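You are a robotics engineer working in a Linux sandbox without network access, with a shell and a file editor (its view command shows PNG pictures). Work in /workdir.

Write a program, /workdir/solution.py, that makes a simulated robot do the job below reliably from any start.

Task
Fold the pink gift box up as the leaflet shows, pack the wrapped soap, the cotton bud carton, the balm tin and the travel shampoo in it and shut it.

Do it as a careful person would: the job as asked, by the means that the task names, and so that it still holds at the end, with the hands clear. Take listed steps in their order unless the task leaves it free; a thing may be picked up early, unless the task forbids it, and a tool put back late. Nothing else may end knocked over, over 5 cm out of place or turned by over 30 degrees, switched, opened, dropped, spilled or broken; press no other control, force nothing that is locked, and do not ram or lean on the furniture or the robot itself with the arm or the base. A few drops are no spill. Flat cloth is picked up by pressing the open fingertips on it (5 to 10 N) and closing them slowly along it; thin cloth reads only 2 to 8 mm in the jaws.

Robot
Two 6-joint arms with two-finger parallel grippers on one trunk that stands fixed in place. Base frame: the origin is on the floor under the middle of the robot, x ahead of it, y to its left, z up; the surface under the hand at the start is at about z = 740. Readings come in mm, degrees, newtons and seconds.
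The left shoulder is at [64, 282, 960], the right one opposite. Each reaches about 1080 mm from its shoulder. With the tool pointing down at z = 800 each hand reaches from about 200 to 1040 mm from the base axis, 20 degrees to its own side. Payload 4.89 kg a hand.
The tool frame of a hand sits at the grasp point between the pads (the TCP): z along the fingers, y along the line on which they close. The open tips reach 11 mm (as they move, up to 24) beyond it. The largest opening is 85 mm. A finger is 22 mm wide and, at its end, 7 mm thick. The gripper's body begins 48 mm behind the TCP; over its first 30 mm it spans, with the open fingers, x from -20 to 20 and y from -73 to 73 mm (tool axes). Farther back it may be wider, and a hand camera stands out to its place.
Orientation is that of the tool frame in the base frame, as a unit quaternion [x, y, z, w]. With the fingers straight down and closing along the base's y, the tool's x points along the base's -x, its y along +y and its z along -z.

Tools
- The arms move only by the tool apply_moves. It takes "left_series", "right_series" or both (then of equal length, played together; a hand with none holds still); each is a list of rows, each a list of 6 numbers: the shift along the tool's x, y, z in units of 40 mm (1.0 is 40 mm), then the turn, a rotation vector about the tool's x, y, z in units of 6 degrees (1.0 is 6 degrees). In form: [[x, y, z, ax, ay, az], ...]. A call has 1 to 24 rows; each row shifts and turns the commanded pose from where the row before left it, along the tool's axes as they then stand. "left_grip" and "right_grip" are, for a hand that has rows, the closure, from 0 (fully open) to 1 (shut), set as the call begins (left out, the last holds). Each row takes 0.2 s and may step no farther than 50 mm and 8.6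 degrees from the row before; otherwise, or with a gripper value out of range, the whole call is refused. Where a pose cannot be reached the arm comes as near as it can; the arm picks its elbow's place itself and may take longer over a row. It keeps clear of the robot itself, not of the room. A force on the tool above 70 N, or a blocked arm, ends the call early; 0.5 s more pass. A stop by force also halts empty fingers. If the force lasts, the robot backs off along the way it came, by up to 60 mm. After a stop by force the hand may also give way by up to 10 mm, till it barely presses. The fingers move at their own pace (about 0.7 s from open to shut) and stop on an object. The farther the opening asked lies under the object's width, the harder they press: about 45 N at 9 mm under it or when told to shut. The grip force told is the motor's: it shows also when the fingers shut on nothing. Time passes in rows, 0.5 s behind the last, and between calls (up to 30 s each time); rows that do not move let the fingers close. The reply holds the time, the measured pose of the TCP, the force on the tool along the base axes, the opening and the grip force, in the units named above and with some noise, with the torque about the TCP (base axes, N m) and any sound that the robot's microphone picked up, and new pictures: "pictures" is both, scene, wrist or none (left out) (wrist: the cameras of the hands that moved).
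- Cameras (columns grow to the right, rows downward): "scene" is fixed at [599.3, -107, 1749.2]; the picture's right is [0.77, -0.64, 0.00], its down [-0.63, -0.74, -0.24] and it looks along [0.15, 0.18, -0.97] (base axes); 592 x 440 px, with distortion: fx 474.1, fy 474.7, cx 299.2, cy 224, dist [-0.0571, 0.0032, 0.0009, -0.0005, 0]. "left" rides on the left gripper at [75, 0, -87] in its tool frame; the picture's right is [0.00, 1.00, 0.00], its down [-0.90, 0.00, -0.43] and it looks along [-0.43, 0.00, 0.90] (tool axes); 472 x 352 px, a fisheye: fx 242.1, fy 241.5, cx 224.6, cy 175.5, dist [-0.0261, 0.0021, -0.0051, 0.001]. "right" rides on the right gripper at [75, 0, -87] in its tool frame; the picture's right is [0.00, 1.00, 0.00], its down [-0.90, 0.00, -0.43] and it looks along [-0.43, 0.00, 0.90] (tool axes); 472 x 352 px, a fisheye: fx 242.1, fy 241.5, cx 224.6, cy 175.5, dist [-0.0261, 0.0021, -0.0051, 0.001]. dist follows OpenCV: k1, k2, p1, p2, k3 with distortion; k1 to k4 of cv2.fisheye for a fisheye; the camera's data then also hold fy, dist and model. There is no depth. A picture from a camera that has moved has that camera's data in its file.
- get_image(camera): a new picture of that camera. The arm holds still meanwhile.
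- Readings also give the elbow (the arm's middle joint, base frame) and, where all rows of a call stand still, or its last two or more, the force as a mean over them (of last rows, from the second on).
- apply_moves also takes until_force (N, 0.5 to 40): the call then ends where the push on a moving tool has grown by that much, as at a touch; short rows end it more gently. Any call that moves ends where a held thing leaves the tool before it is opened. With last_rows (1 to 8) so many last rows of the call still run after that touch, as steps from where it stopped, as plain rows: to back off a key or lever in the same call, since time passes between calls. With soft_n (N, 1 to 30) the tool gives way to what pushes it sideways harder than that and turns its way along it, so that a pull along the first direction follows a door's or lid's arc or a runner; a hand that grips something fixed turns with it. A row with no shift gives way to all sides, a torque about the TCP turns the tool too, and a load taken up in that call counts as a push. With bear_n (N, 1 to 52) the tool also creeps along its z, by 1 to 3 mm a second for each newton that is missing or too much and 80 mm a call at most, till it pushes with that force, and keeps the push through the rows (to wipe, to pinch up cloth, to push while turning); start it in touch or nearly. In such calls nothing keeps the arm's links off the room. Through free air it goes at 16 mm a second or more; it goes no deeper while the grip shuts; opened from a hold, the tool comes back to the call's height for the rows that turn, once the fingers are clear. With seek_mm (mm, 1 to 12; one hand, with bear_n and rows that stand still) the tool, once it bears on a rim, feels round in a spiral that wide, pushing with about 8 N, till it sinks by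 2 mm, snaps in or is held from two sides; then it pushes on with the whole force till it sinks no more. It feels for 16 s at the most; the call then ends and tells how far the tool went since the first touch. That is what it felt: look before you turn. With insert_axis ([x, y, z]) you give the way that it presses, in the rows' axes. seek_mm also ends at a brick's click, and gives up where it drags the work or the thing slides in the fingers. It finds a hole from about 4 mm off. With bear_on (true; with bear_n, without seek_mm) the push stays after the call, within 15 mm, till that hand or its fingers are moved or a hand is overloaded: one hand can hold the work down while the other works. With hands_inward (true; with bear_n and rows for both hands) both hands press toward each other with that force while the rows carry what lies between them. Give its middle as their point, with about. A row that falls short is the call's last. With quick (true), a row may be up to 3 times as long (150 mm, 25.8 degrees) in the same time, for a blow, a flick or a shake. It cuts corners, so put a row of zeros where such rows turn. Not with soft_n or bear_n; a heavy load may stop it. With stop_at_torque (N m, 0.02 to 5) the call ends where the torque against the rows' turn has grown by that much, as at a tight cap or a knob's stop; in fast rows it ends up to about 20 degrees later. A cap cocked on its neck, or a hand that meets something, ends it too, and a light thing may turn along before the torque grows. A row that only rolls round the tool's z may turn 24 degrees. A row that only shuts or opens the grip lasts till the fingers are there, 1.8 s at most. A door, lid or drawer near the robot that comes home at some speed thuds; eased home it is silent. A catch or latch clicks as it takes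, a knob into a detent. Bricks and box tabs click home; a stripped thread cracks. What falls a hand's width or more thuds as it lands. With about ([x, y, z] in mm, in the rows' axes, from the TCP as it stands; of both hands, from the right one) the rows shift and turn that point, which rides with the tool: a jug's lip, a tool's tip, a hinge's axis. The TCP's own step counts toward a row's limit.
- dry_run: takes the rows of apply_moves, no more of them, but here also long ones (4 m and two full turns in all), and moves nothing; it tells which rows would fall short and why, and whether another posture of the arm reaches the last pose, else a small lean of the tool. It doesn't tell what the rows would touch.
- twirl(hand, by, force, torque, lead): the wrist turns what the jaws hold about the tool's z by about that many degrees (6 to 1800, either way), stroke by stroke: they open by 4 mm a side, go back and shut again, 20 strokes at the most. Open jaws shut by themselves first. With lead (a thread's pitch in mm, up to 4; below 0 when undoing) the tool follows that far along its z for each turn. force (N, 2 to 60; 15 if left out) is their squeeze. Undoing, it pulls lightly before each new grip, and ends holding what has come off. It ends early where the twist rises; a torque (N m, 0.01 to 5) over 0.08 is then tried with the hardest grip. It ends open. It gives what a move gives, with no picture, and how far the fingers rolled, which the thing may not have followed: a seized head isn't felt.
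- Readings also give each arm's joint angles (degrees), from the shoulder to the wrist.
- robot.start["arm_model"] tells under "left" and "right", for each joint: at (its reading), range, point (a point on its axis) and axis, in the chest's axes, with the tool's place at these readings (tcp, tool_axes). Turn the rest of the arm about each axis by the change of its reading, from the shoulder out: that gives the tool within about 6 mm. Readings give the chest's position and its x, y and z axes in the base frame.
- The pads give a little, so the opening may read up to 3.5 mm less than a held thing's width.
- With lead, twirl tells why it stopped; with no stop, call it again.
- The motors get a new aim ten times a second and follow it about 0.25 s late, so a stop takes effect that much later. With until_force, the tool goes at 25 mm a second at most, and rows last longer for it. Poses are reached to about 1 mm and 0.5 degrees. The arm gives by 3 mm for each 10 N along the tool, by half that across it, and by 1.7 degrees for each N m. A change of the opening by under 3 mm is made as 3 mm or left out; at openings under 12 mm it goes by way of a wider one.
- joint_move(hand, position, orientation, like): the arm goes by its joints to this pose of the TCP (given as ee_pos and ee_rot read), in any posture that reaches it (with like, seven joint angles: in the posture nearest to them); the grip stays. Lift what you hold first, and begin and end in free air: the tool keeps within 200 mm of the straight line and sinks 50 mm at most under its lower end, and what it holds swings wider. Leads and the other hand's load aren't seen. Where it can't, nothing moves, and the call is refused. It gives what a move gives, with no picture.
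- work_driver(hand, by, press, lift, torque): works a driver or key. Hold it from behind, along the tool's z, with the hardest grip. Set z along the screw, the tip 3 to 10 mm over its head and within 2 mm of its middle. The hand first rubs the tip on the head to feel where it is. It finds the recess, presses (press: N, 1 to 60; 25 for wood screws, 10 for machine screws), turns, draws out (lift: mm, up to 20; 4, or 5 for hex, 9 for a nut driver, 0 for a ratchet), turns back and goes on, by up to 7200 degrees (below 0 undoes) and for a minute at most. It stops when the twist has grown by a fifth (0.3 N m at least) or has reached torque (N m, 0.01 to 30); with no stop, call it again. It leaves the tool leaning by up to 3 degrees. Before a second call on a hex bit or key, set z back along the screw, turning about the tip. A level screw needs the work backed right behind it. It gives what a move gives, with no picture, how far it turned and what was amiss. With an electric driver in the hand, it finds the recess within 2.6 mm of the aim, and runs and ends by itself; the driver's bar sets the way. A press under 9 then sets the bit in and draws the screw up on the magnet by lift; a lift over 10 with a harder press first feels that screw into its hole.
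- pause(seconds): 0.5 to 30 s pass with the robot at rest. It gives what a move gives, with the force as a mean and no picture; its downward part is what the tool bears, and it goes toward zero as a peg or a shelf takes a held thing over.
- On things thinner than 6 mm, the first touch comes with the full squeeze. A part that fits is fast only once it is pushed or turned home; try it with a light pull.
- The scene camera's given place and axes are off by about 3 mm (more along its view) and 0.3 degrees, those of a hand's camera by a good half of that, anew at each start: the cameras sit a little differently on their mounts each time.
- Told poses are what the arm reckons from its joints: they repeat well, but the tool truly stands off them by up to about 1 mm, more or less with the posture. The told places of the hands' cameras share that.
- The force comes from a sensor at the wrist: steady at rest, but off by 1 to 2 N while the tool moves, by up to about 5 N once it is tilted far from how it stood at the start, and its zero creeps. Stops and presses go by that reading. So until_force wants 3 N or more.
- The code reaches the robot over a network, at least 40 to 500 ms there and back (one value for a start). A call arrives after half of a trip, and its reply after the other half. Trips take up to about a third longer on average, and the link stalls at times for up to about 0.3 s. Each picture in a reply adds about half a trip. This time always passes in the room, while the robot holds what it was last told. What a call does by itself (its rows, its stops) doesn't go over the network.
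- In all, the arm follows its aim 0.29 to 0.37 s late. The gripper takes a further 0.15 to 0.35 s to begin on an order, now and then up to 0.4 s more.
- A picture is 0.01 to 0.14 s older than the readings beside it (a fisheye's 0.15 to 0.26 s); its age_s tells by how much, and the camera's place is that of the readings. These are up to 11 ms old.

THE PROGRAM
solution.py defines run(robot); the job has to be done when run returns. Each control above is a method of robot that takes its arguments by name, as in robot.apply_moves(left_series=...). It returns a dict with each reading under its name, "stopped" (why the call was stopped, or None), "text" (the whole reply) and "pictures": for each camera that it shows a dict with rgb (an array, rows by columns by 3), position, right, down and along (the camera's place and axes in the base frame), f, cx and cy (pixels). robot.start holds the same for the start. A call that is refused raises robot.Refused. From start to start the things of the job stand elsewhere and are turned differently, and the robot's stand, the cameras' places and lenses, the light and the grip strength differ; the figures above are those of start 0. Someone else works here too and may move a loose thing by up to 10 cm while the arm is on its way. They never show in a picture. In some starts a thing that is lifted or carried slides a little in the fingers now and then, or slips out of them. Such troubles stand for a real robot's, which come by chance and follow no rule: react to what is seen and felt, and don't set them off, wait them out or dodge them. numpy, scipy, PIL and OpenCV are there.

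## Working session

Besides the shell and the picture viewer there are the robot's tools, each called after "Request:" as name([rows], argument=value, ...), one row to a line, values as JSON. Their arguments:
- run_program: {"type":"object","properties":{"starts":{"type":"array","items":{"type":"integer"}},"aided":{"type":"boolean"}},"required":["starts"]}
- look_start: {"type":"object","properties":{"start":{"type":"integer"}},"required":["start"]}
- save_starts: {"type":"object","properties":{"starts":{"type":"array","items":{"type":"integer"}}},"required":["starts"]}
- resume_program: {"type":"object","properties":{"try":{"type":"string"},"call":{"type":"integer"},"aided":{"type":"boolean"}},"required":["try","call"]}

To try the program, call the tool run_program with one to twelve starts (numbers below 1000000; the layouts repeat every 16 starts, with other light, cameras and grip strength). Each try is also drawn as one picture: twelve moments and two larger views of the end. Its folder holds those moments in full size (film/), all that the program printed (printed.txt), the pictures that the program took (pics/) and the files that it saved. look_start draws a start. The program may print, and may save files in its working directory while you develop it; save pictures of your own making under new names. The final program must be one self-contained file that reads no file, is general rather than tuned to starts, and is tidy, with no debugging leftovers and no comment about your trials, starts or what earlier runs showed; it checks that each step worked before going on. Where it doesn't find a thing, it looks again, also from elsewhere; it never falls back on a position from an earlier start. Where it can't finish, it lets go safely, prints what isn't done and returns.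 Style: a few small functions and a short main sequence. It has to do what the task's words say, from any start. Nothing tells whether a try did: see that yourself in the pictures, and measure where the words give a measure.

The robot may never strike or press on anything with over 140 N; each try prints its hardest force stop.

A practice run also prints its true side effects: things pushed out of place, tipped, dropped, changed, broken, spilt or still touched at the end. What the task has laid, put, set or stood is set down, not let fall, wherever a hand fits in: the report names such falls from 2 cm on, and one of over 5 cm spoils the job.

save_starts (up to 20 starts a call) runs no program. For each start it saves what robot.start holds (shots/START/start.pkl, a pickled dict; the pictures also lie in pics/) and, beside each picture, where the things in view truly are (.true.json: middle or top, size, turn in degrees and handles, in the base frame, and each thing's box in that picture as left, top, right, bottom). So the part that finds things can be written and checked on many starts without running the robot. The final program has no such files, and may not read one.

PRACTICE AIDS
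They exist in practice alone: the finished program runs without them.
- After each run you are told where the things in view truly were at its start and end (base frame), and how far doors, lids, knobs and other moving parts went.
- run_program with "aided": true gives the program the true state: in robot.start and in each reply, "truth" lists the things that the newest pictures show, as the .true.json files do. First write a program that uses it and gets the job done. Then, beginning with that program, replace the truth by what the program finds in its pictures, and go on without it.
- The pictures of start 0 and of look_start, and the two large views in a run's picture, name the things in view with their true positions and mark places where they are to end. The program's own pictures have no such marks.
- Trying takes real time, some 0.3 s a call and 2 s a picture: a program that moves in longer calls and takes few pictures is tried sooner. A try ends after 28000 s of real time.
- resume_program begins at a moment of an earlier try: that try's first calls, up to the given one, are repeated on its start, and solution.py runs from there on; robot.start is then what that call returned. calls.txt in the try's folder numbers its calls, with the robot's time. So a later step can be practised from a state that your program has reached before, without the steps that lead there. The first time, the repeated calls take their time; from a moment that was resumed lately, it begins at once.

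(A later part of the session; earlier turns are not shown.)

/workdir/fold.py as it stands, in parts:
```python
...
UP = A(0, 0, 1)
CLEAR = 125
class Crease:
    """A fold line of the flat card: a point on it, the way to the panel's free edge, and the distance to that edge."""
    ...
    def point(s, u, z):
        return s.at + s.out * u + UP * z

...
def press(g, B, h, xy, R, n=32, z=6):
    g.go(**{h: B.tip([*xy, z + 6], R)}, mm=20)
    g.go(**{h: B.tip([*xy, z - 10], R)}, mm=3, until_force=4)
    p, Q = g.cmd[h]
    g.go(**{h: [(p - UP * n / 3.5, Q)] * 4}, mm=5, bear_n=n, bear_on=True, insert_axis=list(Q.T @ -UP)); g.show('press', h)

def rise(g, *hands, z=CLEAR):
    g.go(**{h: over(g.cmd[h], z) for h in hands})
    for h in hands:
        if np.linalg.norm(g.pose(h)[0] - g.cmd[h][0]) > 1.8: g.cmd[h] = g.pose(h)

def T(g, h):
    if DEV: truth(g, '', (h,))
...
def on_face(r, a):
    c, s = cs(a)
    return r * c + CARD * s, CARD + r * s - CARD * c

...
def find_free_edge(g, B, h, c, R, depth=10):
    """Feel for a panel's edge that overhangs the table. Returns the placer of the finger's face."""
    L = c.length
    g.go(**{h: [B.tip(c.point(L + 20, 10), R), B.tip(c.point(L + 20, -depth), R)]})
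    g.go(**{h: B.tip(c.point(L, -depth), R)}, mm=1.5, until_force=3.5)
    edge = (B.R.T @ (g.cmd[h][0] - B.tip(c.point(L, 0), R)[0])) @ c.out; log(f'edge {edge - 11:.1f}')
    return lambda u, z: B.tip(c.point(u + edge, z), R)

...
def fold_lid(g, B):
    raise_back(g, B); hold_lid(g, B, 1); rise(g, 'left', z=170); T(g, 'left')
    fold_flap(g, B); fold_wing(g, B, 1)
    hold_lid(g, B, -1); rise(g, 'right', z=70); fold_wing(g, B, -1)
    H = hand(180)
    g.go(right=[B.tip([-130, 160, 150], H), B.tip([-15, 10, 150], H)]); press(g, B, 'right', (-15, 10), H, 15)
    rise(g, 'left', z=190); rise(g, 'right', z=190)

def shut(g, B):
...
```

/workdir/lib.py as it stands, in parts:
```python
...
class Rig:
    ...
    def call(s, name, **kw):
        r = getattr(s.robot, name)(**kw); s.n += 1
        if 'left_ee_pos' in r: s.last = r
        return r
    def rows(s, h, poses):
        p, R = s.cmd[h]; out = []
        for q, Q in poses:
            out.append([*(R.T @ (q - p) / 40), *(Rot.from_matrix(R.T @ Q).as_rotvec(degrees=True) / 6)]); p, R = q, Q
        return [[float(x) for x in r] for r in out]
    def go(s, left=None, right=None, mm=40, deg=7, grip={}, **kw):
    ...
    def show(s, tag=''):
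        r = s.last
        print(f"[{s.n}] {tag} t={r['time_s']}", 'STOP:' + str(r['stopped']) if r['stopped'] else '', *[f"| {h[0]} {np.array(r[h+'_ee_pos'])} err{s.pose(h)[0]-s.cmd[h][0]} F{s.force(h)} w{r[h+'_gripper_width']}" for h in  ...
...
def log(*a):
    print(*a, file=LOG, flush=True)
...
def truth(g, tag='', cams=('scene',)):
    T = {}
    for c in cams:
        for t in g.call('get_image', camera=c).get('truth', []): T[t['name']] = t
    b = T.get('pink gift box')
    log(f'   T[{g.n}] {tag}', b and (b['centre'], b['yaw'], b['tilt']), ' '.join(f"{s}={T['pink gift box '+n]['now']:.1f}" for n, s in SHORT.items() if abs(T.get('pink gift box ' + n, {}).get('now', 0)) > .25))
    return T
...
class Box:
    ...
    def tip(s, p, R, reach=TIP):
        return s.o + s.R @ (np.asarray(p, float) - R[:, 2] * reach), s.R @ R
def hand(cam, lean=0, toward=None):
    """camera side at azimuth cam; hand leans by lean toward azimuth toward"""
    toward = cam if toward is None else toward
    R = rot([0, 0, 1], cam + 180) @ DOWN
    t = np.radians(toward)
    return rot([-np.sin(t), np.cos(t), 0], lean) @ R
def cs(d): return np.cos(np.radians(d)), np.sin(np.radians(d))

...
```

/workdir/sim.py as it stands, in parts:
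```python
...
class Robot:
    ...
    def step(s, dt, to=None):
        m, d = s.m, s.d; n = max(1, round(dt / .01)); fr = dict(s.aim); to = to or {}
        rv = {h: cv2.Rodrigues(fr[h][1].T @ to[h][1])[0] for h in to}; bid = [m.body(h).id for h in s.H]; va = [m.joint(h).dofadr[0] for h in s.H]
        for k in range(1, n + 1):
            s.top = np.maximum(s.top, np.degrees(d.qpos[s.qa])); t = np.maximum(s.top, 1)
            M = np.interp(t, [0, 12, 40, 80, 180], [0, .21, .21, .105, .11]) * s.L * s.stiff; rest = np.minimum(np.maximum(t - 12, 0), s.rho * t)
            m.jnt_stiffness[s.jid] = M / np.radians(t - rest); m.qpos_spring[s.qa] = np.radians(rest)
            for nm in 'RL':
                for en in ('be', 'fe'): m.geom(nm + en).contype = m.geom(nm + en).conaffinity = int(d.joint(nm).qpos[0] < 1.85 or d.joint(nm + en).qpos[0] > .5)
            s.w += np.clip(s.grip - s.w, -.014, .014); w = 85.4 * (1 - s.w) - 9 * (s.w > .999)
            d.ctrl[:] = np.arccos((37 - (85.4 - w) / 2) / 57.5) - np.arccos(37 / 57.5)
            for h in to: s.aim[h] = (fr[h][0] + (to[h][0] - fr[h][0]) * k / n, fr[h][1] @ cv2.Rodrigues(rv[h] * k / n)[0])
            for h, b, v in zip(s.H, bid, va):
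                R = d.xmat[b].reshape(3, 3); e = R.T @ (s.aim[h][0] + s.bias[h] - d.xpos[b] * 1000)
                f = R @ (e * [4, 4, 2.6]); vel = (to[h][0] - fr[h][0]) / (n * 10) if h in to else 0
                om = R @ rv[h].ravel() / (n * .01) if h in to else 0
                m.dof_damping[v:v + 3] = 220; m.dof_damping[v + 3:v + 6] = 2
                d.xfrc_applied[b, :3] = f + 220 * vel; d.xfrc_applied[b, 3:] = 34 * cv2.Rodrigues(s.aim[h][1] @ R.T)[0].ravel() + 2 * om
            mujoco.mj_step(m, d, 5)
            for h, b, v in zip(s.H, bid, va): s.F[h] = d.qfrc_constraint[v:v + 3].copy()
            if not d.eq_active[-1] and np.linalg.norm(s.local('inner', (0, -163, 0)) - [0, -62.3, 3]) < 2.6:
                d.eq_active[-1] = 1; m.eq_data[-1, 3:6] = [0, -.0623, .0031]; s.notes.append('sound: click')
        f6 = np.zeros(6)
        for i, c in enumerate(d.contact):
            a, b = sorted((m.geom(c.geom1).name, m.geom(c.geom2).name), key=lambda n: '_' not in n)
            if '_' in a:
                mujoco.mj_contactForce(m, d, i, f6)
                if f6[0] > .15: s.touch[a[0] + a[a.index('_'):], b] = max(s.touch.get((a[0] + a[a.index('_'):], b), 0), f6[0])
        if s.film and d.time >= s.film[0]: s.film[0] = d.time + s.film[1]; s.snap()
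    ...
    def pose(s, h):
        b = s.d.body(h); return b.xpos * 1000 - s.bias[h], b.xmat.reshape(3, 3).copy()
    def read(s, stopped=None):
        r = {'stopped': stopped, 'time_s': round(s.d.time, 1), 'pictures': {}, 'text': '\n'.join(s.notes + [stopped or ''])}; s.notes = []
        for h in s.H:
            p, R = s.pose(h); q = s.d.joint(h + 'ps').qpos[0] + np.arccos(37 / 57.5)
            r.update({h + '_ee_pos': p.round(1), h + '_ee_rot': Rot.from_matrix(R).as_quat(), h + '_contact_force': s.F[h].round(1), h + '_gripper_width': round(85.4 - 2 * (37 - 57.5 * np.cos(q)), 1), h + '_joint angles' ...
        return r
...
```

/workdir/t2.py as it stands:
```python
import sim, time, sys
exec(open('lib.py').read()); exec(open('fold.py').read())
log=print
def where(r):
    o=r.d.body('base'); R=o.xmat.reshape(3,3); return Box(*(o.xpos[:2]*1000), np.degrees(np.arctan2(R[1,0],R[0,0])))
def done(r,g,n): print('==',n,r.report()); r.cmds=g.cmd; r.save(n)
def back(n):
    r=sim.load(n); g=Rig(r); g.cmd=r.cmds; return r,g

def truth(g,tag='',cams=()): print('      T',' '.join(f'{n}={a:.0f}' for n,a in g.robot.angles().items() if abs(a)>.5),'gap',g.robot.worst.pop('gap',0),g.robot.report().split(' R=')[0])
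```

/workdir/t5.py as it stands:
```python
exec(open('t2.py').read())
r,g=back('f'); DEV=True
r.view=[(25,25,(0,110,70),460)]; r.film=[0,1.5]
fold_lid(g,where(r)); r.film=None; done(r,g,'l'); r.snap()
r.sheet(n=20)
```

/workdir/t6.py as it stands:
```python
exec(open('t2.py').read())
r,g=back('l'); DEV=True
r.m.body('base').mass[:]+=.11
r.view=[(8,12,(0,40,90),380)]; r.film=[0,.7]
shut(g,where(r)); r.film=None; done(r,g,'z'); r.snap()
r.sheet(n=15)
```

```bash
cd /workdir && cat > e.py <<'E'
def seen(g, cams=('scene',)):
    b = truth(g, 'box', cams).get('pink gift box'); return Box(*b['centre'][:2], b['yaw'])
def dry(g, tag, h, *poses):
    r = g.call('dry_run', **{h + '_series': g.rows(h, poses)}); log('DRY', tag, r['text'][:300].replace('\n', ' '))
def run(robot):
    global DEV
    g = Rig(robot); B = Box(663, 4, 92); ALL = ('scene', 'left', 'right')
    DEV = True
    for x in (510, 550):
        C = Box(x, 0, 90)
        dry(g, f'{x} flap', 'left', C.tip([130, 200, 170], hand(90, 20, 0)), C.tip([-20, 310, 60], hand(90, 20, 0)), C.tip([-20, 310, -8], hand(90, 20, 0)))
        dry(g, f'{x} back', 'right', C.tip([-150, 200, 170], hand(90)), C.tip([-90, 260, 100], hand(0, 45, 180)), C.tip([-50, 260, -32], hand(0, 45, 180)))
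        dry(g, f'{x} shut', 'right', C.tip([-150, 100, 190], hand(135)), C.tip([-25, 280, 190], hand(90)), C.tip([-25, 280, 40], hand(90)))
    H = hand(0)
    g.go(left=B.tip([0, -65, 100], H), grip={'left': 1})
    for n in (12, 30):
        press(g, B, 'left', (0, -65), H, n, 50); T(g, 'left'); rise(g, 'left', z=70)
    T(g, 'left')
    fold_lid(g, B); B = seen(g, ALL)
    shut(g, B); seen(g, ALL)
E
cat lib.py fold.py e.py > solution.py
```

```text
(no output)
```

Request:
resume_program(try="015_start1", call=115, aided=true)

```text
start 1: the program ran to its end; ended at 454 s after 126 calls; force stops 0; side effects: none; picture: runs/016_start1/film.png
truly, at the start (base frame, mm): pink gift box middle [762.0, 54.0, 741.0], turned 109.0 degrees; wrapped soap middle [646.0, 351.0, 749.0], turned -95.0 degrees; pink gift box inside top [760.0, 53.0, 743.0], turned 109.0 degrees; cotton bud carton middle [816.0, 398.0, 749.0], turned -90.0 degrees; balm tin middle [781.0, -297.0, 749.0], turned 160.0 degrees; travel shampoo middle [872.0, -137.0, 749.0], turned -43.0 degrees; pink gift box left lid wing middle [620.0, -93.0, 741.0], turned to 0.0 degrees (shut 90.0, open 0.0); pink gift box lid flap middle [515.0, -29.0, 741.0], turned to 0.0 degrees (shut 90.0, open 0.0); pink gift box lid middle [593.0, -3.0, 741.0], turned to 0.0 degrees (shut 90.0, open 0.0); pink gift box left back ear middle [709.0, -74.0, 741.0], turned to 0.0 degrees (shut 90.0, open 0.0); pink gift box right side middle [728.0, 153.0, 741.0], turned to 0.0 degrees (shut 90.0, open 0.0); pink gift box right back ear middle [642.0, 123.0, 741.0], turned to 0.0 degrees (shut 90.0, open 0.0); pink gift box back wall middle [675.0, 25.0, 741.0], turned to -0.0 degrees (shut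 90.0, open 0.0); pink gift box right front ear middle [818.0, 183.0, 741.0], turned to -0.0 degrees (shut 90.0, open 0.0); pink gift box right lid wing middle [560.0, 85.0, 741.0], turned to 0.0 degrees (shut 90.0, open 0.0); pink gift box left side middle [795.0, -45.0, 741.0], turned to 0.0 degrees (shut 90.0, open 0.0)
truly, at the end (base frame, mm): pink gift box middle [670.0, 5.0, 742.0], turned 90.0 degrees; wrapped soap middle [646.0, 351.0, 749.0], turned -95.0 degrees; pink gift box inside top [669.0, 5.0, 743.0], turned 90.0 degrees; cotton bud carton middle [816.0, 398.0, 749.0], turned -90.0 degrees; balm tin middle [781.0, -297.0, 749.0], turned 160.0 degrees; travel shampoo middle [872.0, -137.0, 749.0], turned -43.0 degrees; pink gift box wall top middle [736.0, 5.0, 786.0], turned to 95.1 degrees (shut 90.0, open 0.0); pink gift box front wall middle [740.0, 5.0, 764.0], turned to 89.4 degrees (shut 90.0, open 0.0); pink gift box inner wall middle [733.0, 5.0, 764.0], turned to 84.0 degrees (shut 90.0, open 0.0); pink gift box right side middle [670.0, 86.0, 764.0], turned to 90.0 degrees (shut 90.0, open 0.0); pink gift box left side middle [671.0, -77.0, 764.0], turned to 90.0 degrees (shut 90.0, open 0.0); pink gift box right back ear middle [606.0, 60.0, 764.0], turned to 94.5 degrees (shut 90.0, open 0.0); pink gift box left back ear middle [607.0, -52.0, 764.0], turned to 95.6 degrees (shut 90.0, open 0.0); pink gift box back wall middle [579.0, 4.0, 747.0], turned to 14.7 degrees (shut 90.0, open 0.0); pink gift box left lid wing middle [498.0, -73.0, 786.0], turned to 93.1 degrees (shut 90.0, open 0.0); pink gift box lid middle [496.0, 4.0, 769.0], turned to 0.1 degrees (shut 90.0, open 0.0)
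truly, parts that move: pink gift box left lid wing turns from 90 (shut) to 0 (open) degrees: 0 at the start, 0 to 156.7 on the way, 93.1 at the end; pink gift box lid flap turns from 90 (shut) to 0 (open) degrees: 0 at the start, 0 to 157.6 on the way, 94.3 at the end; pink gift box lid turns from 90 (shut) to 0 (open) degrees: 0 at the start, -2.7 to 12.5 on the way, 0.1 at the end; pink gift box left back ear turns from 90 (shut) to 0 (open) degrees: 0 at the start, 0 to 95.7 on the way, 95.6 at the end; pink gift box right side turns from 90 (shut) to 0 (open) degrees: 0 at the start, 0 to 90 on the way, 90 at the end; pink gift box right back ear turns from 90 (shut) to 0 (open) degrees: 0 at the start, 0 to 94.6 on the way, 94.5 at the end; pink gift box back wall turns from 90 (shut) to 0 (open) degrees: -0 at the start, -0.6 to 86.5 on the way, 14.7 at the end; pink gift box right front ear turns from 90 (shut) to 0 (open) degrees: -0 at the start, -0 to 90 on the way, 89.6 at the end
```

```bash
cd /workdir && cat runs/016_start1/log.txt | sed 's/Rbe=9[0-9.]* Lbe=9[0-9.]* //; s/Rfe=[0-9.]* //; s/Lfe=[0-9.]* //; s/R=90.0 L=90.0 //' | cut -c1-330
```

```text
DRY 510 flap every row is in reach
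DRY 510 back right hand would fall short: row 2, 3 (row 2: the arm would meet the robot's body; short by 12.0 mm and 11.0 degrees; no clear posture reaches the last pose from here; it does with the tool turned by [0.0, 11.0, 11.0] degrees about the base axes)
DRY 510 shut every row is in reach
DRY 550 flap every row is in reach
DRY 550 back right hand would fall short: row 3 (row 3: the arm would meet the robot's body; short by 132.0 mm and 0.0 degrees; another posture of the arm reaches the last pose)
DRY 550 shut every row is in reach
[10] press | l e[0.4 0.  3. ] F[-2.7  1.1 12.7]
   T[11]  ([663.0, 4.0, 742.0], 92.0, 1) back=-0.5 front=89.4 top=81.0 inner=98.0
[15] press | l e[ 3.  -0.1  6.8] F[-1.7  2.4 29.1]
   T[16]  ([664.0, 4.0, 746.0], 92.0, 4) back=-0.6 front=89.4 top=94.8 inner=84.3
   T[18]  ([665.0, 4.0, 742.0], 92.0, 0) front=89.4 top=94.9 inner=84.2
[22] press | l e[0.2 0.  8.7] F[-8.5  2.  30.8]
[24] raised | r e[-0.7  0.1  0.1] F[-1.6 -3.8  2.3]
   T[25]  ([668.0, 5.0, 741.0], 91.0, 0) Rbe=94.6 R=90.0 lid=12.5 back=35.6 front=89.4 top=94.9 inner=84.2
[26] upright | r e[-0.5  0.3  0.4] F[-1.2 -3.2  3.5]
   T[27]  ([668.0, 5.0, 741.0], 91.0, 0) R=90.0 lid=10.4 back=86.5 flap=1.0 front=89.4 top=94.9 inner=84.2
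   T[29]  ([668.0, 5.0, 741.0], 91.0, 0) lid=0.4 back=36.3 front=89.4 top=94.9 inner=84.2
[34] press | r e[-0.3 -0.1  9.8] F[-7.1 -2.8 37.5]
   T[36]  ([668.0, 5.0, 747.0], 91.0, 4) R=90.0 back=4.2 flap=1.0 top=94.8 inner=84.2
edge -4.0
[40] raised | l e[-1.9 -0.2 -0.4] F[-4.5 -1.3  0.6]
   T[41]  ([668.0, 4.0, 747.0], 91.0, 4) back=4.2 flap=63.1 inner=84.2
[43] folded | l e[1.  0.4 2.1] F[-0.2 -1.3  5.2]
   T[44]  ([668.0, 4.0, 747.0], 91.0, 4) back=4.2 flap=157.0 inner=84.2
   T[47]  ([668.0, 4.0, 747.0], 91.0, 4) back=4.2 flap=94.1 inner=84.2
floor -0.1 edge 5.1
[54] bite | l e[ 0.7  5.5 -0.8] F[-0.4 16.4  0.1]
   T[55]  ([669.0, 4.0, 747.0], 91.0, 4) Rw=16.0 back=4.2 flap=94.1 inner=84.2
   T[57]  ([669.0, 4.0, 747.0], 91.0, 4) Rw=3.3 back=4.2 flap=94.1 inner=84.2
[58] raised | l e[1.  1.6 0.9] F[0.5 5.8 3.9]
   T[59]  ([669.0, 4.0, 747.0], 91.0, 4) Rw=63.1 back=4.2 flap=94.1 inner=84.2
[60] folded | l e[0.6 0.1 1.7] F[-0.4 -0.3  4.7]
   T[61]  ([669.0, 4.0, 747.0], 91.0, 4) Rw=155.8 back=4.2 flap=94.1 inner=84.2
   T[64]  ([669.0, 4.0, 747.0], 91.0, 4) Rw=93.0 back=4.2 flap=94.1 inner=84.3
[69] press | l e[0.1 0.4 9.6] F[-6.9  1.  37.7]
floor 1.0 edge -4.1
[76] bite | r e[ 0.3 -5.6 -1. ] F[  3.1 -18.6   0. ]
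   T[77]  ([669.0, 4.0, 747.0], 91.0, 4) Rw=93.0 Lw=16.7 back=4.2 flap=94.1 inner=84.3
   T[79]  ([669.0, 4.0, 747.0], 91.0, 4) Rw=93.0 Lw=3.4 back=4.2 flap=94.1 inner=84.3
[80] raised | r e[ 0.1 -2.9  3.5] F[ -2.1 -11.   11.1]
   T[81]  ([669.0, 4.0, 747.0], 91.0, 4) Rw=93.0 Lw=61.2 back=4.2 flap=94.1 inner=84.3
[82] folded | r e[0.1 0.  1.8] F[ 1.8 -1.4  3.2]
   T[83]  ([669.0, 4.0, 747.0], 91.0, 4) Rw=93.0 Lw=156.0 back=4.2 flap=94.1 inner=84.3
   T[86]  ([669.0, 4.0, 747.0], 91.0, 4) Rw=93.0 Lw=93.1 back=4.2 flap=94.1 inner=84.3
[91] press | r e[0. 0. 4.] F[-2.6 -1.5 14.4]
   T[96] box ([669.0, 4.0, 741.0], 91.0, 0) Rw=93.0 Lw=93.1 lid=-0.4 flap=94.1 front=89.4 top=94.8 inner=84.3
[100] press | l e[0.4 0.  6.3] F[-2.5  1.3 24.4]
   T[101]  ([669.0, 4.0, 742.0], 91.0, 0) Lw=93.1 back=5.6 flap=94.1 front=89.4 top=95.1 inner=84.0
[103] upright | l e[0.6 0.  6.3] F[-2.2  0.9 24.4] | r e[-0.8  1.   0.2] F[-0.2  0.4  0.3]
   T[104]  ([670.0, 4.0, 742.0], 90.0, 0) Lw=93.1 back=15.3 flap=94.3 front=89.4 top=95.1 inner=84.0
[105] 38 | l e[0.7 0.  6.3] F[-1.8  0.7 24.4] | r e[-1.1  1.7  0.6] F[-0.3  0.3  0.3]
   T[106]  ([670.0, 4.0, 742.0], 90.0, 0) Rw=92.9 Lw=93.1 back=15.3 front=89.4 top=95.1 inner=84.0
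[108] 20 | l e[-0.3  0.2  0.2] F[ 1.7  0.2 -0.1] | r e[-1.1  1.5 -0.2] F[-0.3  0.7 -0.1]
   T[109]  ([670.0, 5.0, 742.0], 90.0, 0) Rw=92.9 Lw=93.1 back=14.7 front=89.4 top=95.1 inner=84.0
[110] tuck | l e[ 5.   9.5 -2. ] F[1.6 0.4 0. ] | r e[-1.1  1.6 -0. ] F[-0.3  0.3  0. ] left hand out of reach, approached as far as the arm can: row 1 (row 1: joint 3 at its end (1 is at the shoulder); short by 7.0 mm and 1.0 degrees)
   T[111]  ([670.0, 5.0, 742.0], 90.0, 0) Rw=92.9 Lw=93.1 back=14.7 front=89.4 top=95.1 inner=84.0
[112] 11 | l e[ 3.5 10.6 -1.9] F[ 1.4 -0.1  0.7] | r e[-0.7  2.1  0.2] F[-0.4 -0.2  0.8]
   T[113]  ([670.0, 5.0, 742.0], 90.0, 0) Rw=92.9 Lw=93.1 back=14.7 front=89.4 top=95.1 inner=84.0
[115] 5 | l e[-70.6   9.4 -48.9] F[1.8 0.  0.5] | r e[-0.4  1.9  0.1] F[-0.4  0.1  0.5]
   T[116]  ([670.0, 5.0, 742.0], 90.0, 0) Rw=92.9 Lw=93.1 back=14.7 front=89.4 top=95.1 inner=84.0
[117] home | l e[-70.5   9.4 -48.9] F[1.7 0.3 0.5] | r e[-0.8  2.   0. ] F[0.  0.2 0.2]
   T[118]  ([670.0, 5.0, 742.0], 90.0, 0) Rw=92.9 Lw=93.1 back=14.7 front=89.4 top=95.1 inner=84.0
[120] 5 | l e[-70.6   9.4 -48.9] F[2.  0.2 0.6] | r e[-1.   2.1  0. ] F[-0.2  0.3  0.2]
   T[121]  ([670.0, 5.0, 742.0], 90.0, 0) Rw=92.9 Lw=93.1 back=14.7 front=89.4 top=95.1 inner=84.0
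   T[123]  ([670.0, 5.0, 742.0], 90.0, 0) Rw=92.9 Lw=93.1 back=14.7 front=89.4 top=95.1 inner=84.0
   T[126] box ([670.0, 5.0, 742.0], 90.0, 0) Rw=92.9 Lw=93.1 back=14.7 front=89.4 top=95.1 inner=84.0
```

View /workdir/runs/016_start1/film.png

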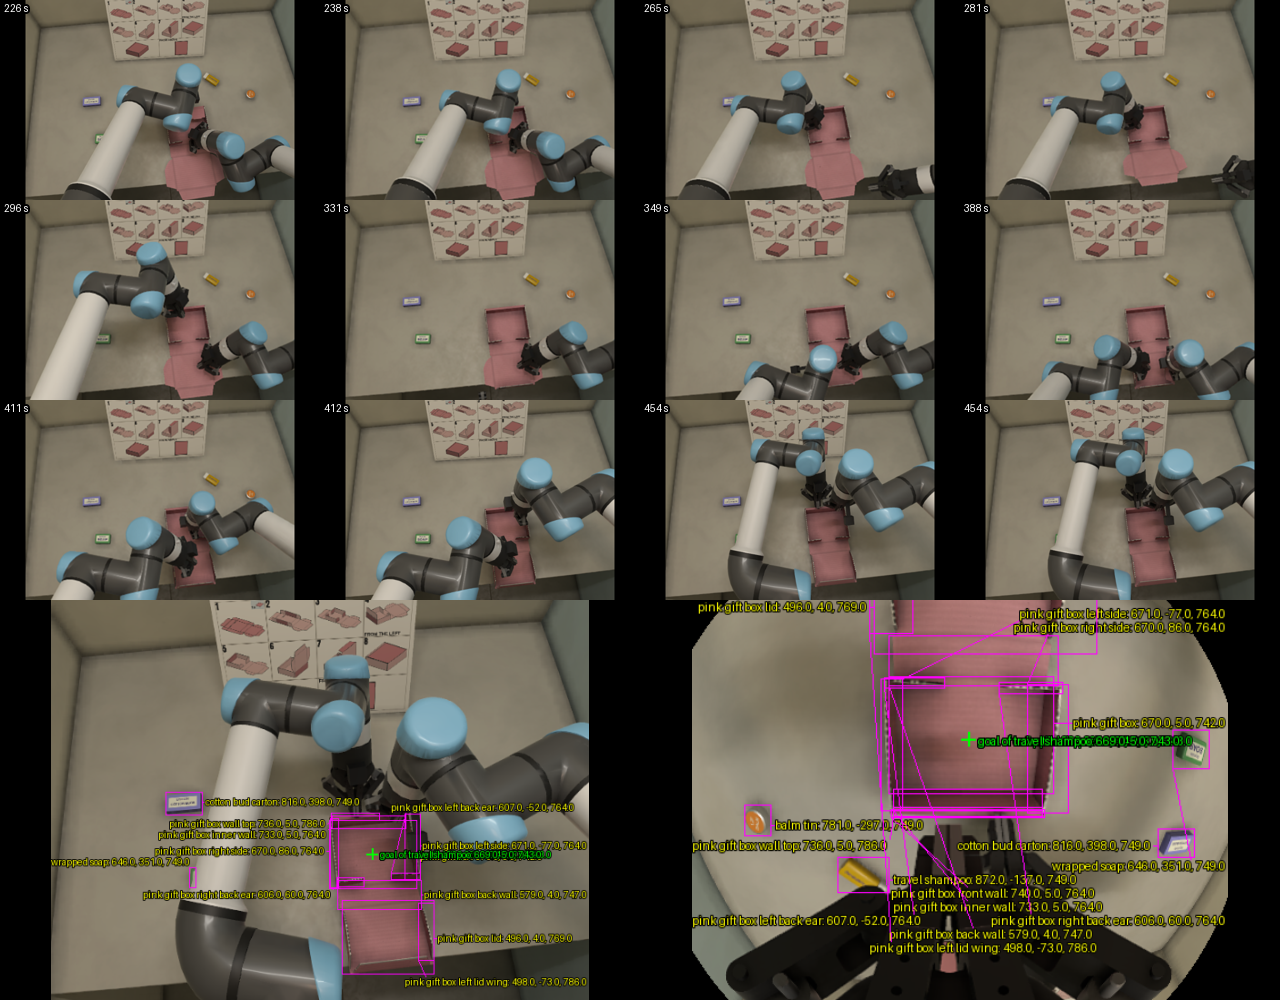

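```bash
cd /workdir
python - <<'E'
s=open('fold.py').read()
a=s.index("    H = hand(180)\n    g.go(right=[B.tip([-130, 160, 150]")
s=s[:a]+'''
def raise_lid(g, B):
    h = 'right'; W, H = hand(90), hand(-45, 25); c = Crease(0, 69.1, 90, 174.5)
    rise(g, 'left', 'right')
    g.go(left=B.tip([30, 0, CLEAR], H), right=[B.tip([-120, 230, CLEAR], hand(135)), B.tip(c.point(200, CLEAR), W)])
    press(g, B, 'left', (30, 0), H)
    face = find_free_edge(g, B, h, c, W, 12)
    at = lambda a, r=171.5: face(r * cs(a)[0], r * cs(a)[1] - np.interp(a, (0, 30, 60, 90), (12, 16, 20, 35)))
    g.go(right=[at(a) for a in np.linspace(0, 30, 10)], mm=12); g.show('raised', h); T(g, h)
    g.go(right=[at(a) for a in np.linspace(37, 95, 9)], mm=25); g.show('upright', h); T(g, h)
    g.call('pause', seconds=8)
    g.go(right=[at(a) for a in np.linspace(85, 35, 6)] + [at(35, 200)], mm=35); T(g, h)
    rise(g, 'left', 'right', z=200)

def shut(g, B):
    H, W = hand(-90, 30, 0), hand(90, 15, 180); X = -15
    def flush(y, z): return B.tip([30, y - 11, z + 4], H)
    g.go(left=flush(-62, 150), right=B.tip([X, 250, 200], W), grip={'left': 1, 'right': 1})
    press(g, B, 'left', (30, -73), H, 25, 52); T(g, 'left')
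    back = Crease(X, 69.1 + 11, 90, 173); face = lambda u, z: B.tip(back.point(u, z + 2), W)
    g.go(right=[face(175, 200), face(175, 85)])
    g.go(right=[face(170 * cs(a)[0], 170 * cs(a)[1] - 15) for a in np.linspace(35, 90, 10)], mm=20); g.show('upright'); T(g, 'right')
    def lid(e, r=88):
        u, z = on_face(r, 180 - e); return face(u, z + 45)
    g.go(right=[lid(e, r) for e, r in zip(np.linspace(90, 42, 8), np.linspace(108, 90, 8))], mm=14); g.show(42); T(g, 'right')
    p, R = g.cmd['left']; g.go(left=[(p + UP * 13, R), flush(-85, 54)]); g.cmd['left'] = g.pose('left')
    g.go(right=lid(20), mm=8, until_force=12); g.show(20); T(g, 'right')
    g.go(left=[flush(-85, 52), flush(-55, 52)], mm=8); g.show('tuck'); T(g, 'right')
    g.go(left=[flush(-55, 52), flush(-58, 52)], right=[lid(16), lid(11)], mm=4, until_force=15); g.show(11); T(g, 'right')
    g.go(left=[flush(-90, 56), flush(-110, 110)])
    g.go(right=lid(5), mm=5, until_force=15); g.show(5); T(g, 'left')
    g.go(right=lid(-6), mm=5, until_force=20); g.show('home'); T(g, 'left')
    g.call('pause', seconds=8)
    p, R = g.cmd['right']; g.go(right=(p + UP * 10, R), mm=5); g.show(5); T(g, 'left')
    rise(g, 'right', z=190); T(g, 'left')
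'''
open('fold.py','w').write(s)
s=open('t5.py').read().replace("fold_lid(g,where(r));","B=where(r); fold_lid(g,B); raise_lid(g,B);")
open('t5.py','w').write(s)
# replica: reverse bending takes the set out
s=open('sim.py').read()
s=s.replace("rest = np.minimum(np.maximum(t - 12, 0), s.rho * t)\n","rest = np.minimum(np.maximum(t - 12, 0), s.rho * t)\n            q = np.degrees(d.qpos[s.qa]); k0 = M / np.radians(t - rest); s.rest = np.minimum(np.maximum(getattr(s, 'rest', rest), np.minimum(np.maximum(q - 12, 0), s.rho * q)), np.where([n == 'back' for n in s.J], q + 9, 999)); rest = s.rest\n")
s=s.replace("m.jnt_stiffness[s.jid] = M / np.radians(t - rest);","m.jnt_stiffness[s.jid] = k0;")
open('sim.py','w').write(s)
E
python t5.py 2>&1 | cut -c1-260 | sed 's/R=9.*inner=8[0-9]//' | tail -11;  python t6.py 2>&1 | cut -c1-260| sed 's/R=9.*inner=8[0-9]//'; grep -n "" runs/016_start1/calls.txt | sed -n '170,190p' | cut -c1-150
```

```text
      T  Rw=93 Lw=156 flap=95 gap 61 t=235 box [617.3  -0.9 741.9] yaw 89.8 tilt 0
      T  back=2 Rw=93 Lw=93 flap=95 gap 61 t=238 box [617.3  -0.8 744.6] yaw 89.9 tilt 3
[57] press | l e[0.1 0.1 9. ] F[-3.8 -3.8 31.7] 
edge -2.0
[60] raised | r e[ 0.1  0.  -0. ] F[-1.   0.6  0.3] 
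      T  back=30 lid=2 Rw=93 Lw=92 flap=95 gap 106 t=252 box [618.   -0.5 741.6] yaw 90.0 tilt 0
[61] upright | r e[-0.   0.   0.4] F[-1.9  0.6  1.6] 
      T  back=90 lid=10 Rw=93 Lw=92 flap=93 gap 36 t=254 box [618.   -0.4 741.6] yaw 90.0 tilt 0
      T  back=50 Rw=93 Lw=92 flap=93 gap 45 t=257 box [618.1  -0.4 741.6] yaw 90.0 tilt 0
== l t=258 box [618.1  -0.4 741.6] yaw 90.0 tilt 0 /85 back=49/91 lid=0/11 Rw=93/157 Lw=92/157 flap=93/160
       {'x': 55, 'z': 119, 'q6': 68, 'gap': 147}
[4] press | l e[0.1 0.9 6.6] F[-0.5 -1.7 24.8] 
      T  back=48 Rw=93 Lw=92 flap=93 gap 155 t=264 box [618.1  -0.1 741.6] yaw 90.0 tilt 0
[6] upright | l e[0.1 1.7 6.6] F[ 0.4  1.1 24.1] | r e[ 0.3  0.1 -0.2] F[-0.8  0.5  0.2] 
      T  back=88 lid=4 Rw=93 Lw=92 flap=93 gap 110 t=268 box [618.1   0.6 741.7] yaw 90.1 tilt 0
[7] 42 | l e[0.5 2.1 6.6] F[ 1.2  2.6 23.9] | r e[ 0.1 -0.4  0.9] F[-2.  -0.5  1.8] 
      T  back=90 lid=46 Rw=93 Lw=92 flap=81 gap 66 t=269 box [618.9   0.1 741.6] yaw 90.9 tilt 0
[9] 20 | l e[ 0.   0.  -0.1] F[0. 0. 0.] | r e[ 0.2 -0.1  0.1] F[-1.   0.1  1.2] 
      T  back=90 lid=69 Rw=93 Lw=92 flap=82 gap 56 t=273 box [619.    0.1 741.5] yaw 90.9 tilt 0
[10] tuck | l e[ 0.3  0.  -0.1] F[ 0.8  0.3 -0.3] | r e[ 0.  -0.3  0.4] F[-1.8 -0.5  1.8] 
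      T  back=90 lid=69 Rw=93 Lw=92 flap=99 gap 27 t=275 box [616.2  -1.6 741.6] yaw 94.8 tilt 0
[11] 11 | l e[ 0.1 -0.1 -0. ] F[0. 0. 0.] | r e[ 0.4 -0.1  0.1] F[-0.2  0.4  1.3] 
      T  back=90 lid=78 Rw=93 Lw=92 flap=96 gap 24 t=276 box [616.1  -1.6 741.6] yaw 94.9 tilt 0
[13] 5 | l e[ 0.1 -0.  -0. ] F[0. 0. 0.] | r e[0.4 0.  0.1] F[-0.2  0.5  1.2] 
      T  back=90 lid=84 Rw=93 Lw=92 flap=95 gap 55 t=278 box [616.1  -1.6 741.6] yaw 94.9 tilt 0
[14] home | l e[ 0.1 -0.  -0. ] F[0. 0. 0.] | r e[ 0.4 -0.2  4.5] F[ 0.3  1.2 12.9] 
      T  back=89 lid=94 Rw=93 Lw=92 flap=95 gap 77 t=280 box [616.1  -1.7 741.6] yaw 94.9 tilt 0
[16] 5 | l e[ 0.1 -0.  -0. ] F[0. 0. 0.] | r e[ 0.3 -0.2  0.2] F[-0.2 -0.2  1.3] 
      T  back=89 lid=89 Rw=93 Lw=92 flap=95 gap 77 t=282 box [616.2  -1.8 741.6] yaw 94.9 tilt 0
      T  back=50 lid=54 Rw=93 Lw=92 flap=94 gap 72 t=283 box [616.2  -1.8 741.5] yaw 95.0 tilt 0
== z t=283 box [616.2  -1.8 741.5] yaw 95.0 tilt 0 /85 back=50/91 lid=54/94 Rw=93/157 Lw=92/157 flap=94/160
       {}
170:170 340.2 s get_image
171:171 342.2 s apply_moves
172:172 342.3 s get_image
173:173 345.3 s apply_moves
174:174 345.3 s get_image
175:175 348.7 s apply_moves
176:176 348.8 s get_image
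177:177 357.4 s pause
178:178 360.1 s apply_moves
179:179 360.1 s get_image
180:180 361.3 s apply_moves
181:181 363.1 s apply_moves
182:182 364.4 s apply_moves
183:183 366.0 s apply_moves
184:184 367.9 s apply_moves
185:185 369.1 s apply_moves
186:186 370.8 s apply_moves
187:187 371.9 s apply_moves
188:188 373.5 s apply_moves
189:189 374.5 s apply_moves
190:190 377.1 s apply_moves
```

```bash
cd /workdir && sed -n '197,204p' runs/016_start1/calls.txt && cat > e.py <<'E'
def seen(g, cams=('scene',)):
    b = truth(g, 'box', cams).get('pink gift box'); return Box(*b['centre'][:2], b['yaw'])
def dry(g, tag, h, *poses):
    r = g.call('dry_run', **{h + '_series': g.rows(h, poses)}); log('DRY', tag, r['text'][:200].replace('\n', ' '))
def run(robot):
    global DEV
    g = Rig(robot); B = Box(669, 4, 91); ALL = ('scene', 'left', 'right')
    DEV = True
    for x, y in ((525, 0), (525, 60), (525, -60), (560, 0)):
        C = Box(x, y, 90)
        for nm, W in (('0/30', hand(0, 30, 180)), ('90/30', hand(90, 30, 180)), ('180/30', hand(180, 30, 180)), ('90/30f', hand(90, 30, 205))):
            dry(g, f'{x},{y} {nm}', 'right', C.tip([-150, 200, 150], hand(90)), C.tip([-90, 260, 100], W), C.tip([-90, 260, -32], W), C.tip([-50, 260, -32], W))
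    raise_lid(g, B); B = seen(g, ALL)
    shut(g, B); seen(g, ALL)
E
sed -i 's/np.linspace(90, 42, 8), np.linspace(108, 90, 8))\], mm=14); g.show(42)/np.linspace(90, 48, 8), np.linspace(108, 90, 8))], mm=14); g.show(48)/' fold.py; cat lib.py fold.py e.py > solution.py
```

```text
197 388.5 s apply_moves
198 388.5 s get_image
199 397.1 s pause
200 399.9 s apply_moves
201 399.9 s get_image
202 401.1 s apply_moves
203 403.4 s apply_moves
204 405.6 s apply_moves
```

Request:
resume_program(try="016_start1", call=202, aided=true)

```text
start 1: the program ran to its end; ended at 476 s after 64 calls; force stops 0; side effects: none; picture: runs/017_start1/film.png
truly, at the start (base frame, mm): pink gift box middle [762.0, 54.0, 741.0], turned 109.0 degrees; wrapped soap middle [646.0, 351.0, 749.0], turned -95.0 degrees; pink gift box inside top [760.0, 53.0, 743.0], turned 109.0 degrees; cotton bud carton middle [816.0, 398.0, 749.0], turned -90.0 degrees; balm tin middle [781.0, -297.0, 749.0], turned 160.0 degrees; travel shampoo middle [872.0, -137.0, 749.0], turned -43.0 degrees; pink gift box left lid wing middle [620.0, -93.0, 741.0], turned to 0.0 degrees (shut 90.0, open 0.0); pink gift box lid flap middle [515.0, -29.0, 741.0], turned to 0.0 degrees (shut 90.0, open 0.0); pink gift box lid middle [593.0, -3.0, 741.0], turned to 0.0 degrees (shut 90.0, open 0.0); pink gift box left back ear middle [709.0, -74.0, 741.0], turned to 0.0 degrees (shut 90.0, open 0.0); pink gift box right side middle [728.0, 153.0, 741.0], turned to 0.0 degrees (shut 90.0, open 0.0); pink gift box right back ear middle [642.0, 123.0, 741.0], turned to 0.0 degrees (shut 90.0, open 0.0); pink gift box back wall middle [675.0, 25.0, 741.0], turned to -0.0 degrees (shut 90.0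, open 0.0); pink gift box right front ear middle [818.0, 183.0, 741.0], turned to -0.0 degrees (shut 90.0, open 0.0); pink gift box right lid wing middle [560.0, 85.0, 741.0], turned to 0.0 degrees (shut 90.0, open 0.0); pink gift box left side middle [795.0, -45.0, 741.0], turned to 0.0 degrees (shut 90.0, open 0.0)
truly, at the end (base frame, mm): pink gift box middle [863.0, 79.0, 741.0], turned 117.0 degrees; wrapped soap middle [646.0, 351.0, 749.0], turned -95.0 degrees; pink gift box inside top [861.0, 78.0, 743.0], turned 117.0 degrees; cotton bud carton middle [816.0, 398.0, 749.0], turned -90.0 degrees; balm tin middle [781.0, -297.0, 749.0], turned 160.0 degrees; travel shampoo middle [872.0, -137.0, 749.0], turned -43.0 degrees; pink gift box lid flap middle [719.0, 6.0, 884.0], turned to 94.3 degrees (shut 90.0, open 0.0); pink gift box lid middle [738.0, 15.0, 823.0], turned to 15.0 degrees (shut 90.0, open 0.0); pink gift box right lid wing middle [714.0, 89.0, 835.0], turned to 91.9 degrees (shut 90.0, open 0.0); pink gift box left lid wing middle [783.0, -47.0, 835.0], turned to 93.1 degrees (shut 90.0, open 0.0); pink gift box back wall middle [786.0, 40.0, 756.0], turned to 39.9 degrees (shut 90.0, open 0.0); pink gift box right back ear middle [781.0, 100.0, 764.0], turned to 94.3 degrees (shut 90.0, open 0.0); pink gift box left back ear middle [832.0, 0.0, 764.0], turned to 95.3 degrees (shut 90.0, open 0.0); pink gift box right side middle [826.0, 151.0, 764.0], turned to 90.0 degrees (shut 90.0, open 0.0); pink gift box left side middle [900.0, 6.0, 764.0], turned to 90.0 degrees (shut 90.0, open 0.0); pink gift box wall top middle [922.0, 109.0, 786.0], turned to 94.8 degrees (shut 90.0, open 0.0)
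truly, parts that move: pink gift box left lid wing turns from 90 (shut) to 0 (open) degrees: 0 at the start, 0 to 156.7 on the way, 93.1 at the end; pink gift box lid flap turns from 90 (shut) to 0 (open) degrees: 0 at the start, 0 to 157.6 on the way, 94.3 at the end; pink gift box lid turns from 90 (shut) to 0 (open) degrees: 0 at the start, -2.7 to 40.4 on the way, 15 at the end; pink gift box left back ear turns from 90 (shut) to 0 (open) degrees: 0 at the start, 0 to 95.7 on the way, 95.3 at the end; pink gift box right side turns from 90 (shut) to 0 (open) degrees: 0 at the start, 0 to 90 on the way, 90 at the end; pink gift box right back ear turns from 90 (shut) to 0 (open) degrees: 0 at the start, 0 to 94.6 on the way, 94.3 at the end; pink gift box back wall turns from 90 (shut) to 0 (open) degrees: -0 at the start, -0.6 to 90.7 on the way, 39.9 at the end; pink gift box right front ear turns from 90 (shut) to 0 (open) degrees: -0 at the start, -0 to -0 on the way, -0 at the end
```

```bash
cd /workdir && cat > L.sh <<'E'
#!/bin/sh
cat ${1:-$(ls -d runs/*|tail -1)}/log.txt | sed -E 's/[RL][bf]e=9[0-9.]* ?//g; s/[RL]fe=89[0-9.]* ?//g; s/[RL]=(90|89)\.[0-9] ?//g; s/front=89[0-9.]* ?//; s/top=9[45][0-9.]* ?//; s/inner=8[34][0-9.]* ?//' | cut -c1-260
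E
chmod +x L.sh; ./L.sh
```

```text
DRY 525,0 0/30 every row is in reach
DRY 525,0 90/30 every row is in reach
DRY 525,0 180/30 every row is in reach
DRY 525,0 90/30f every row is in reach
DRY 525,60 0/30 every row is in reach
DRY 525,60 90/30 every row is in reach
DRY 525,60 180/30 every row is in reach
DRY 525,60 90/30f every row is in reach
DRY 525,-60 0/30 right hand would fall short: row 3, 4 (row 3: the arm would meet the robot's body; short by 131.0 mm and 0.0 degrees; no clear posture reaches the last pose from here; it does with the tool turned by 
DRY 525,-60 90/30 right hand would fall short: row 3, 4 (row 3: the arm would meet the robot's body; short by 131.0 mm and 0.0 degrees; no clear posture reaches the last pose from here; it does with the tool turned by 
DRY 525,-60 180/30 right hand would fall short: row 3, 4 (row 3: the arm would meet the robot's body; short by 131.0 mm and 0.0 degrees; no clear posture reaches the last pose from here; it does with the tool turned by 
DRY 525,-60 90/30f every row is in reach
DRY 560,0 0/30 every row is in reach
DRY 560,0 90/30 every row is in reach
DRY 560,0 180/30 every row is in reach
DRY 560,0 90/30f every row is in reach
[21] press | l e[ 0.  -0.1  8.7] F[-8.2  2.1 32.5]
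edge -1.6
[24] raised | r e[-0.5  0.4 -0.6] F[-2.6  0.5  0.9]
   T[25]  ([670.0, 4.0, 741.0], 91.0, 0) Rw=92.9 Lw=93.1 lid=1.3 back=30.4 flap=94.4 
[26] upright | r e[ 0.3 -0.1 -2.1] F[-1.5  0.3  0. ]
   T[27]  ([670.0, 4.0, 741.0], 91.0, 0) Rw=92.9 Lw=93.1 lid=10.2 back=90.7 flap=94.4 
   T[30]  ([671.0, 4.0, 741.0], 91.0, 0) lid=0.6 back=45.6 flap=94.4 
   T[34] box ([671.0, 4.0, 741.0], 91.0, 0) Rw=92.9 Lw=93.1 lid=0.6 back=45.5 flap=94.4 
[38] press | l e[1.3 0.3 5.5] F[-0.6 -0.4 25. ]
   T[39]  ([671.0, 4.0, 744.0], 91.0, 2) lid=0.6 back=45.3 flap=94.4 
[41] upright | l e[2.1 0.3 5.7] F[ 1.4 -0.8 25. ] | r e[-0.5  0.6 -0.6] F[-1.3 -0.5  1.3]
   T[42]  ([671.0, 4.0, 744.0], 91.0, 2) Rw=92.9 Lw=93.1 lid=5.1 flap=94.4 
[43] 48 | l e[1.3 0.2 5.6] F[-1.2 -0.6 25.2] | r e[-0.5  0.6 -0.7] F[-1.6 -0.3  2.7]
   T[44]  ([671.0, 4.0, 743.0], 91.0, 1) Rw=92.9 Lw=93.1 lid=40.4 back=90.7 flap=94.4 
[46] 20 | l e[0.3 0.2 0.5] F[ 0.8 -0.8 -0.6] | r e[ 0.  -0.1 -1.5] F[-1.1 -0.8  1.2]
   T[47]  ([837.0, 33.0, 741.0], 104.0, 0) Rw=92.9 Lw=93.1 lid=17.2 back=49.1 flap=94.3 
[48] tuck | l e[0.9 0.1 0.7] F[ 1.9 -0.4 -1. ] | r e[ 0.  -0.2 -1.4] F[-0.9 -1.1  1.2]
   T[49]  ([831.0, 58.0, 741.0], 114.0, 0) Rw=92.8 Lw=93.1 lid=18.0 back=48.9 flap=94.3 
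[50] 11 | l e[ 0.1 -0.2  1. ] F[ 1.9 -0.9 -0.8] | r e[-0.3  0.4 -1.4] F[-0.6 -0.9  1.6]
   T[51]  ([832.0, 62.0, 741.0], 116.0, 0) Rw=91.9 Lw=93.1 lid=19.8 back=49.0 flap=94.3 
[53] 5 | l e[0.3 0.4 0.9] F[ 1.  -0.6 -1.3] | r e[-0.5  0.3 -1.7] F[-0.4 -1.3  2.3]
   T[54]  ([840.0, 65.0, 741.0], 116.0, 0) Rw=91.9 Lw=93.1 lid=18.3 back=48.0 flap=94.3 
[55] home | l e[0.3 0.4 0.9] F[ 1.  -0.9 -1.5] | r e[-0.5  0.3 -1.6] F[-1.  -0.6  2.6]
   T[56]  ([863.0, 79.0, 742.0], 117.0, 0) Rw=91.9 Lw=93.1 lid=15.1 back=39.9 flap=94.3 
[58] 5 | l e[0.3 0.4 0.8] F[ 0.9 -1.  -1.1] | r e[-0.4  0.2 -1.8] F[-0.6 -1.3  0.6]
   T[59]  ([863.0, 79.0, 741.0], 117.0, 0) Rw=91.9 Lw=93.1 lid=15.0 back=39.9 flap=94.3 
   T[61]  ([863.0, 79.0, 741.0], 117.0, 0) Rw=91.9 Lw=93.1 lid=15.0 back=39.9 flap=94.3 
   T[64] box ([863.0, 79.0, 741.0], 117.0, 0) Rw=91.9 Lw=93.1 lid=15.0 back=39.9 flap=94.3 
```

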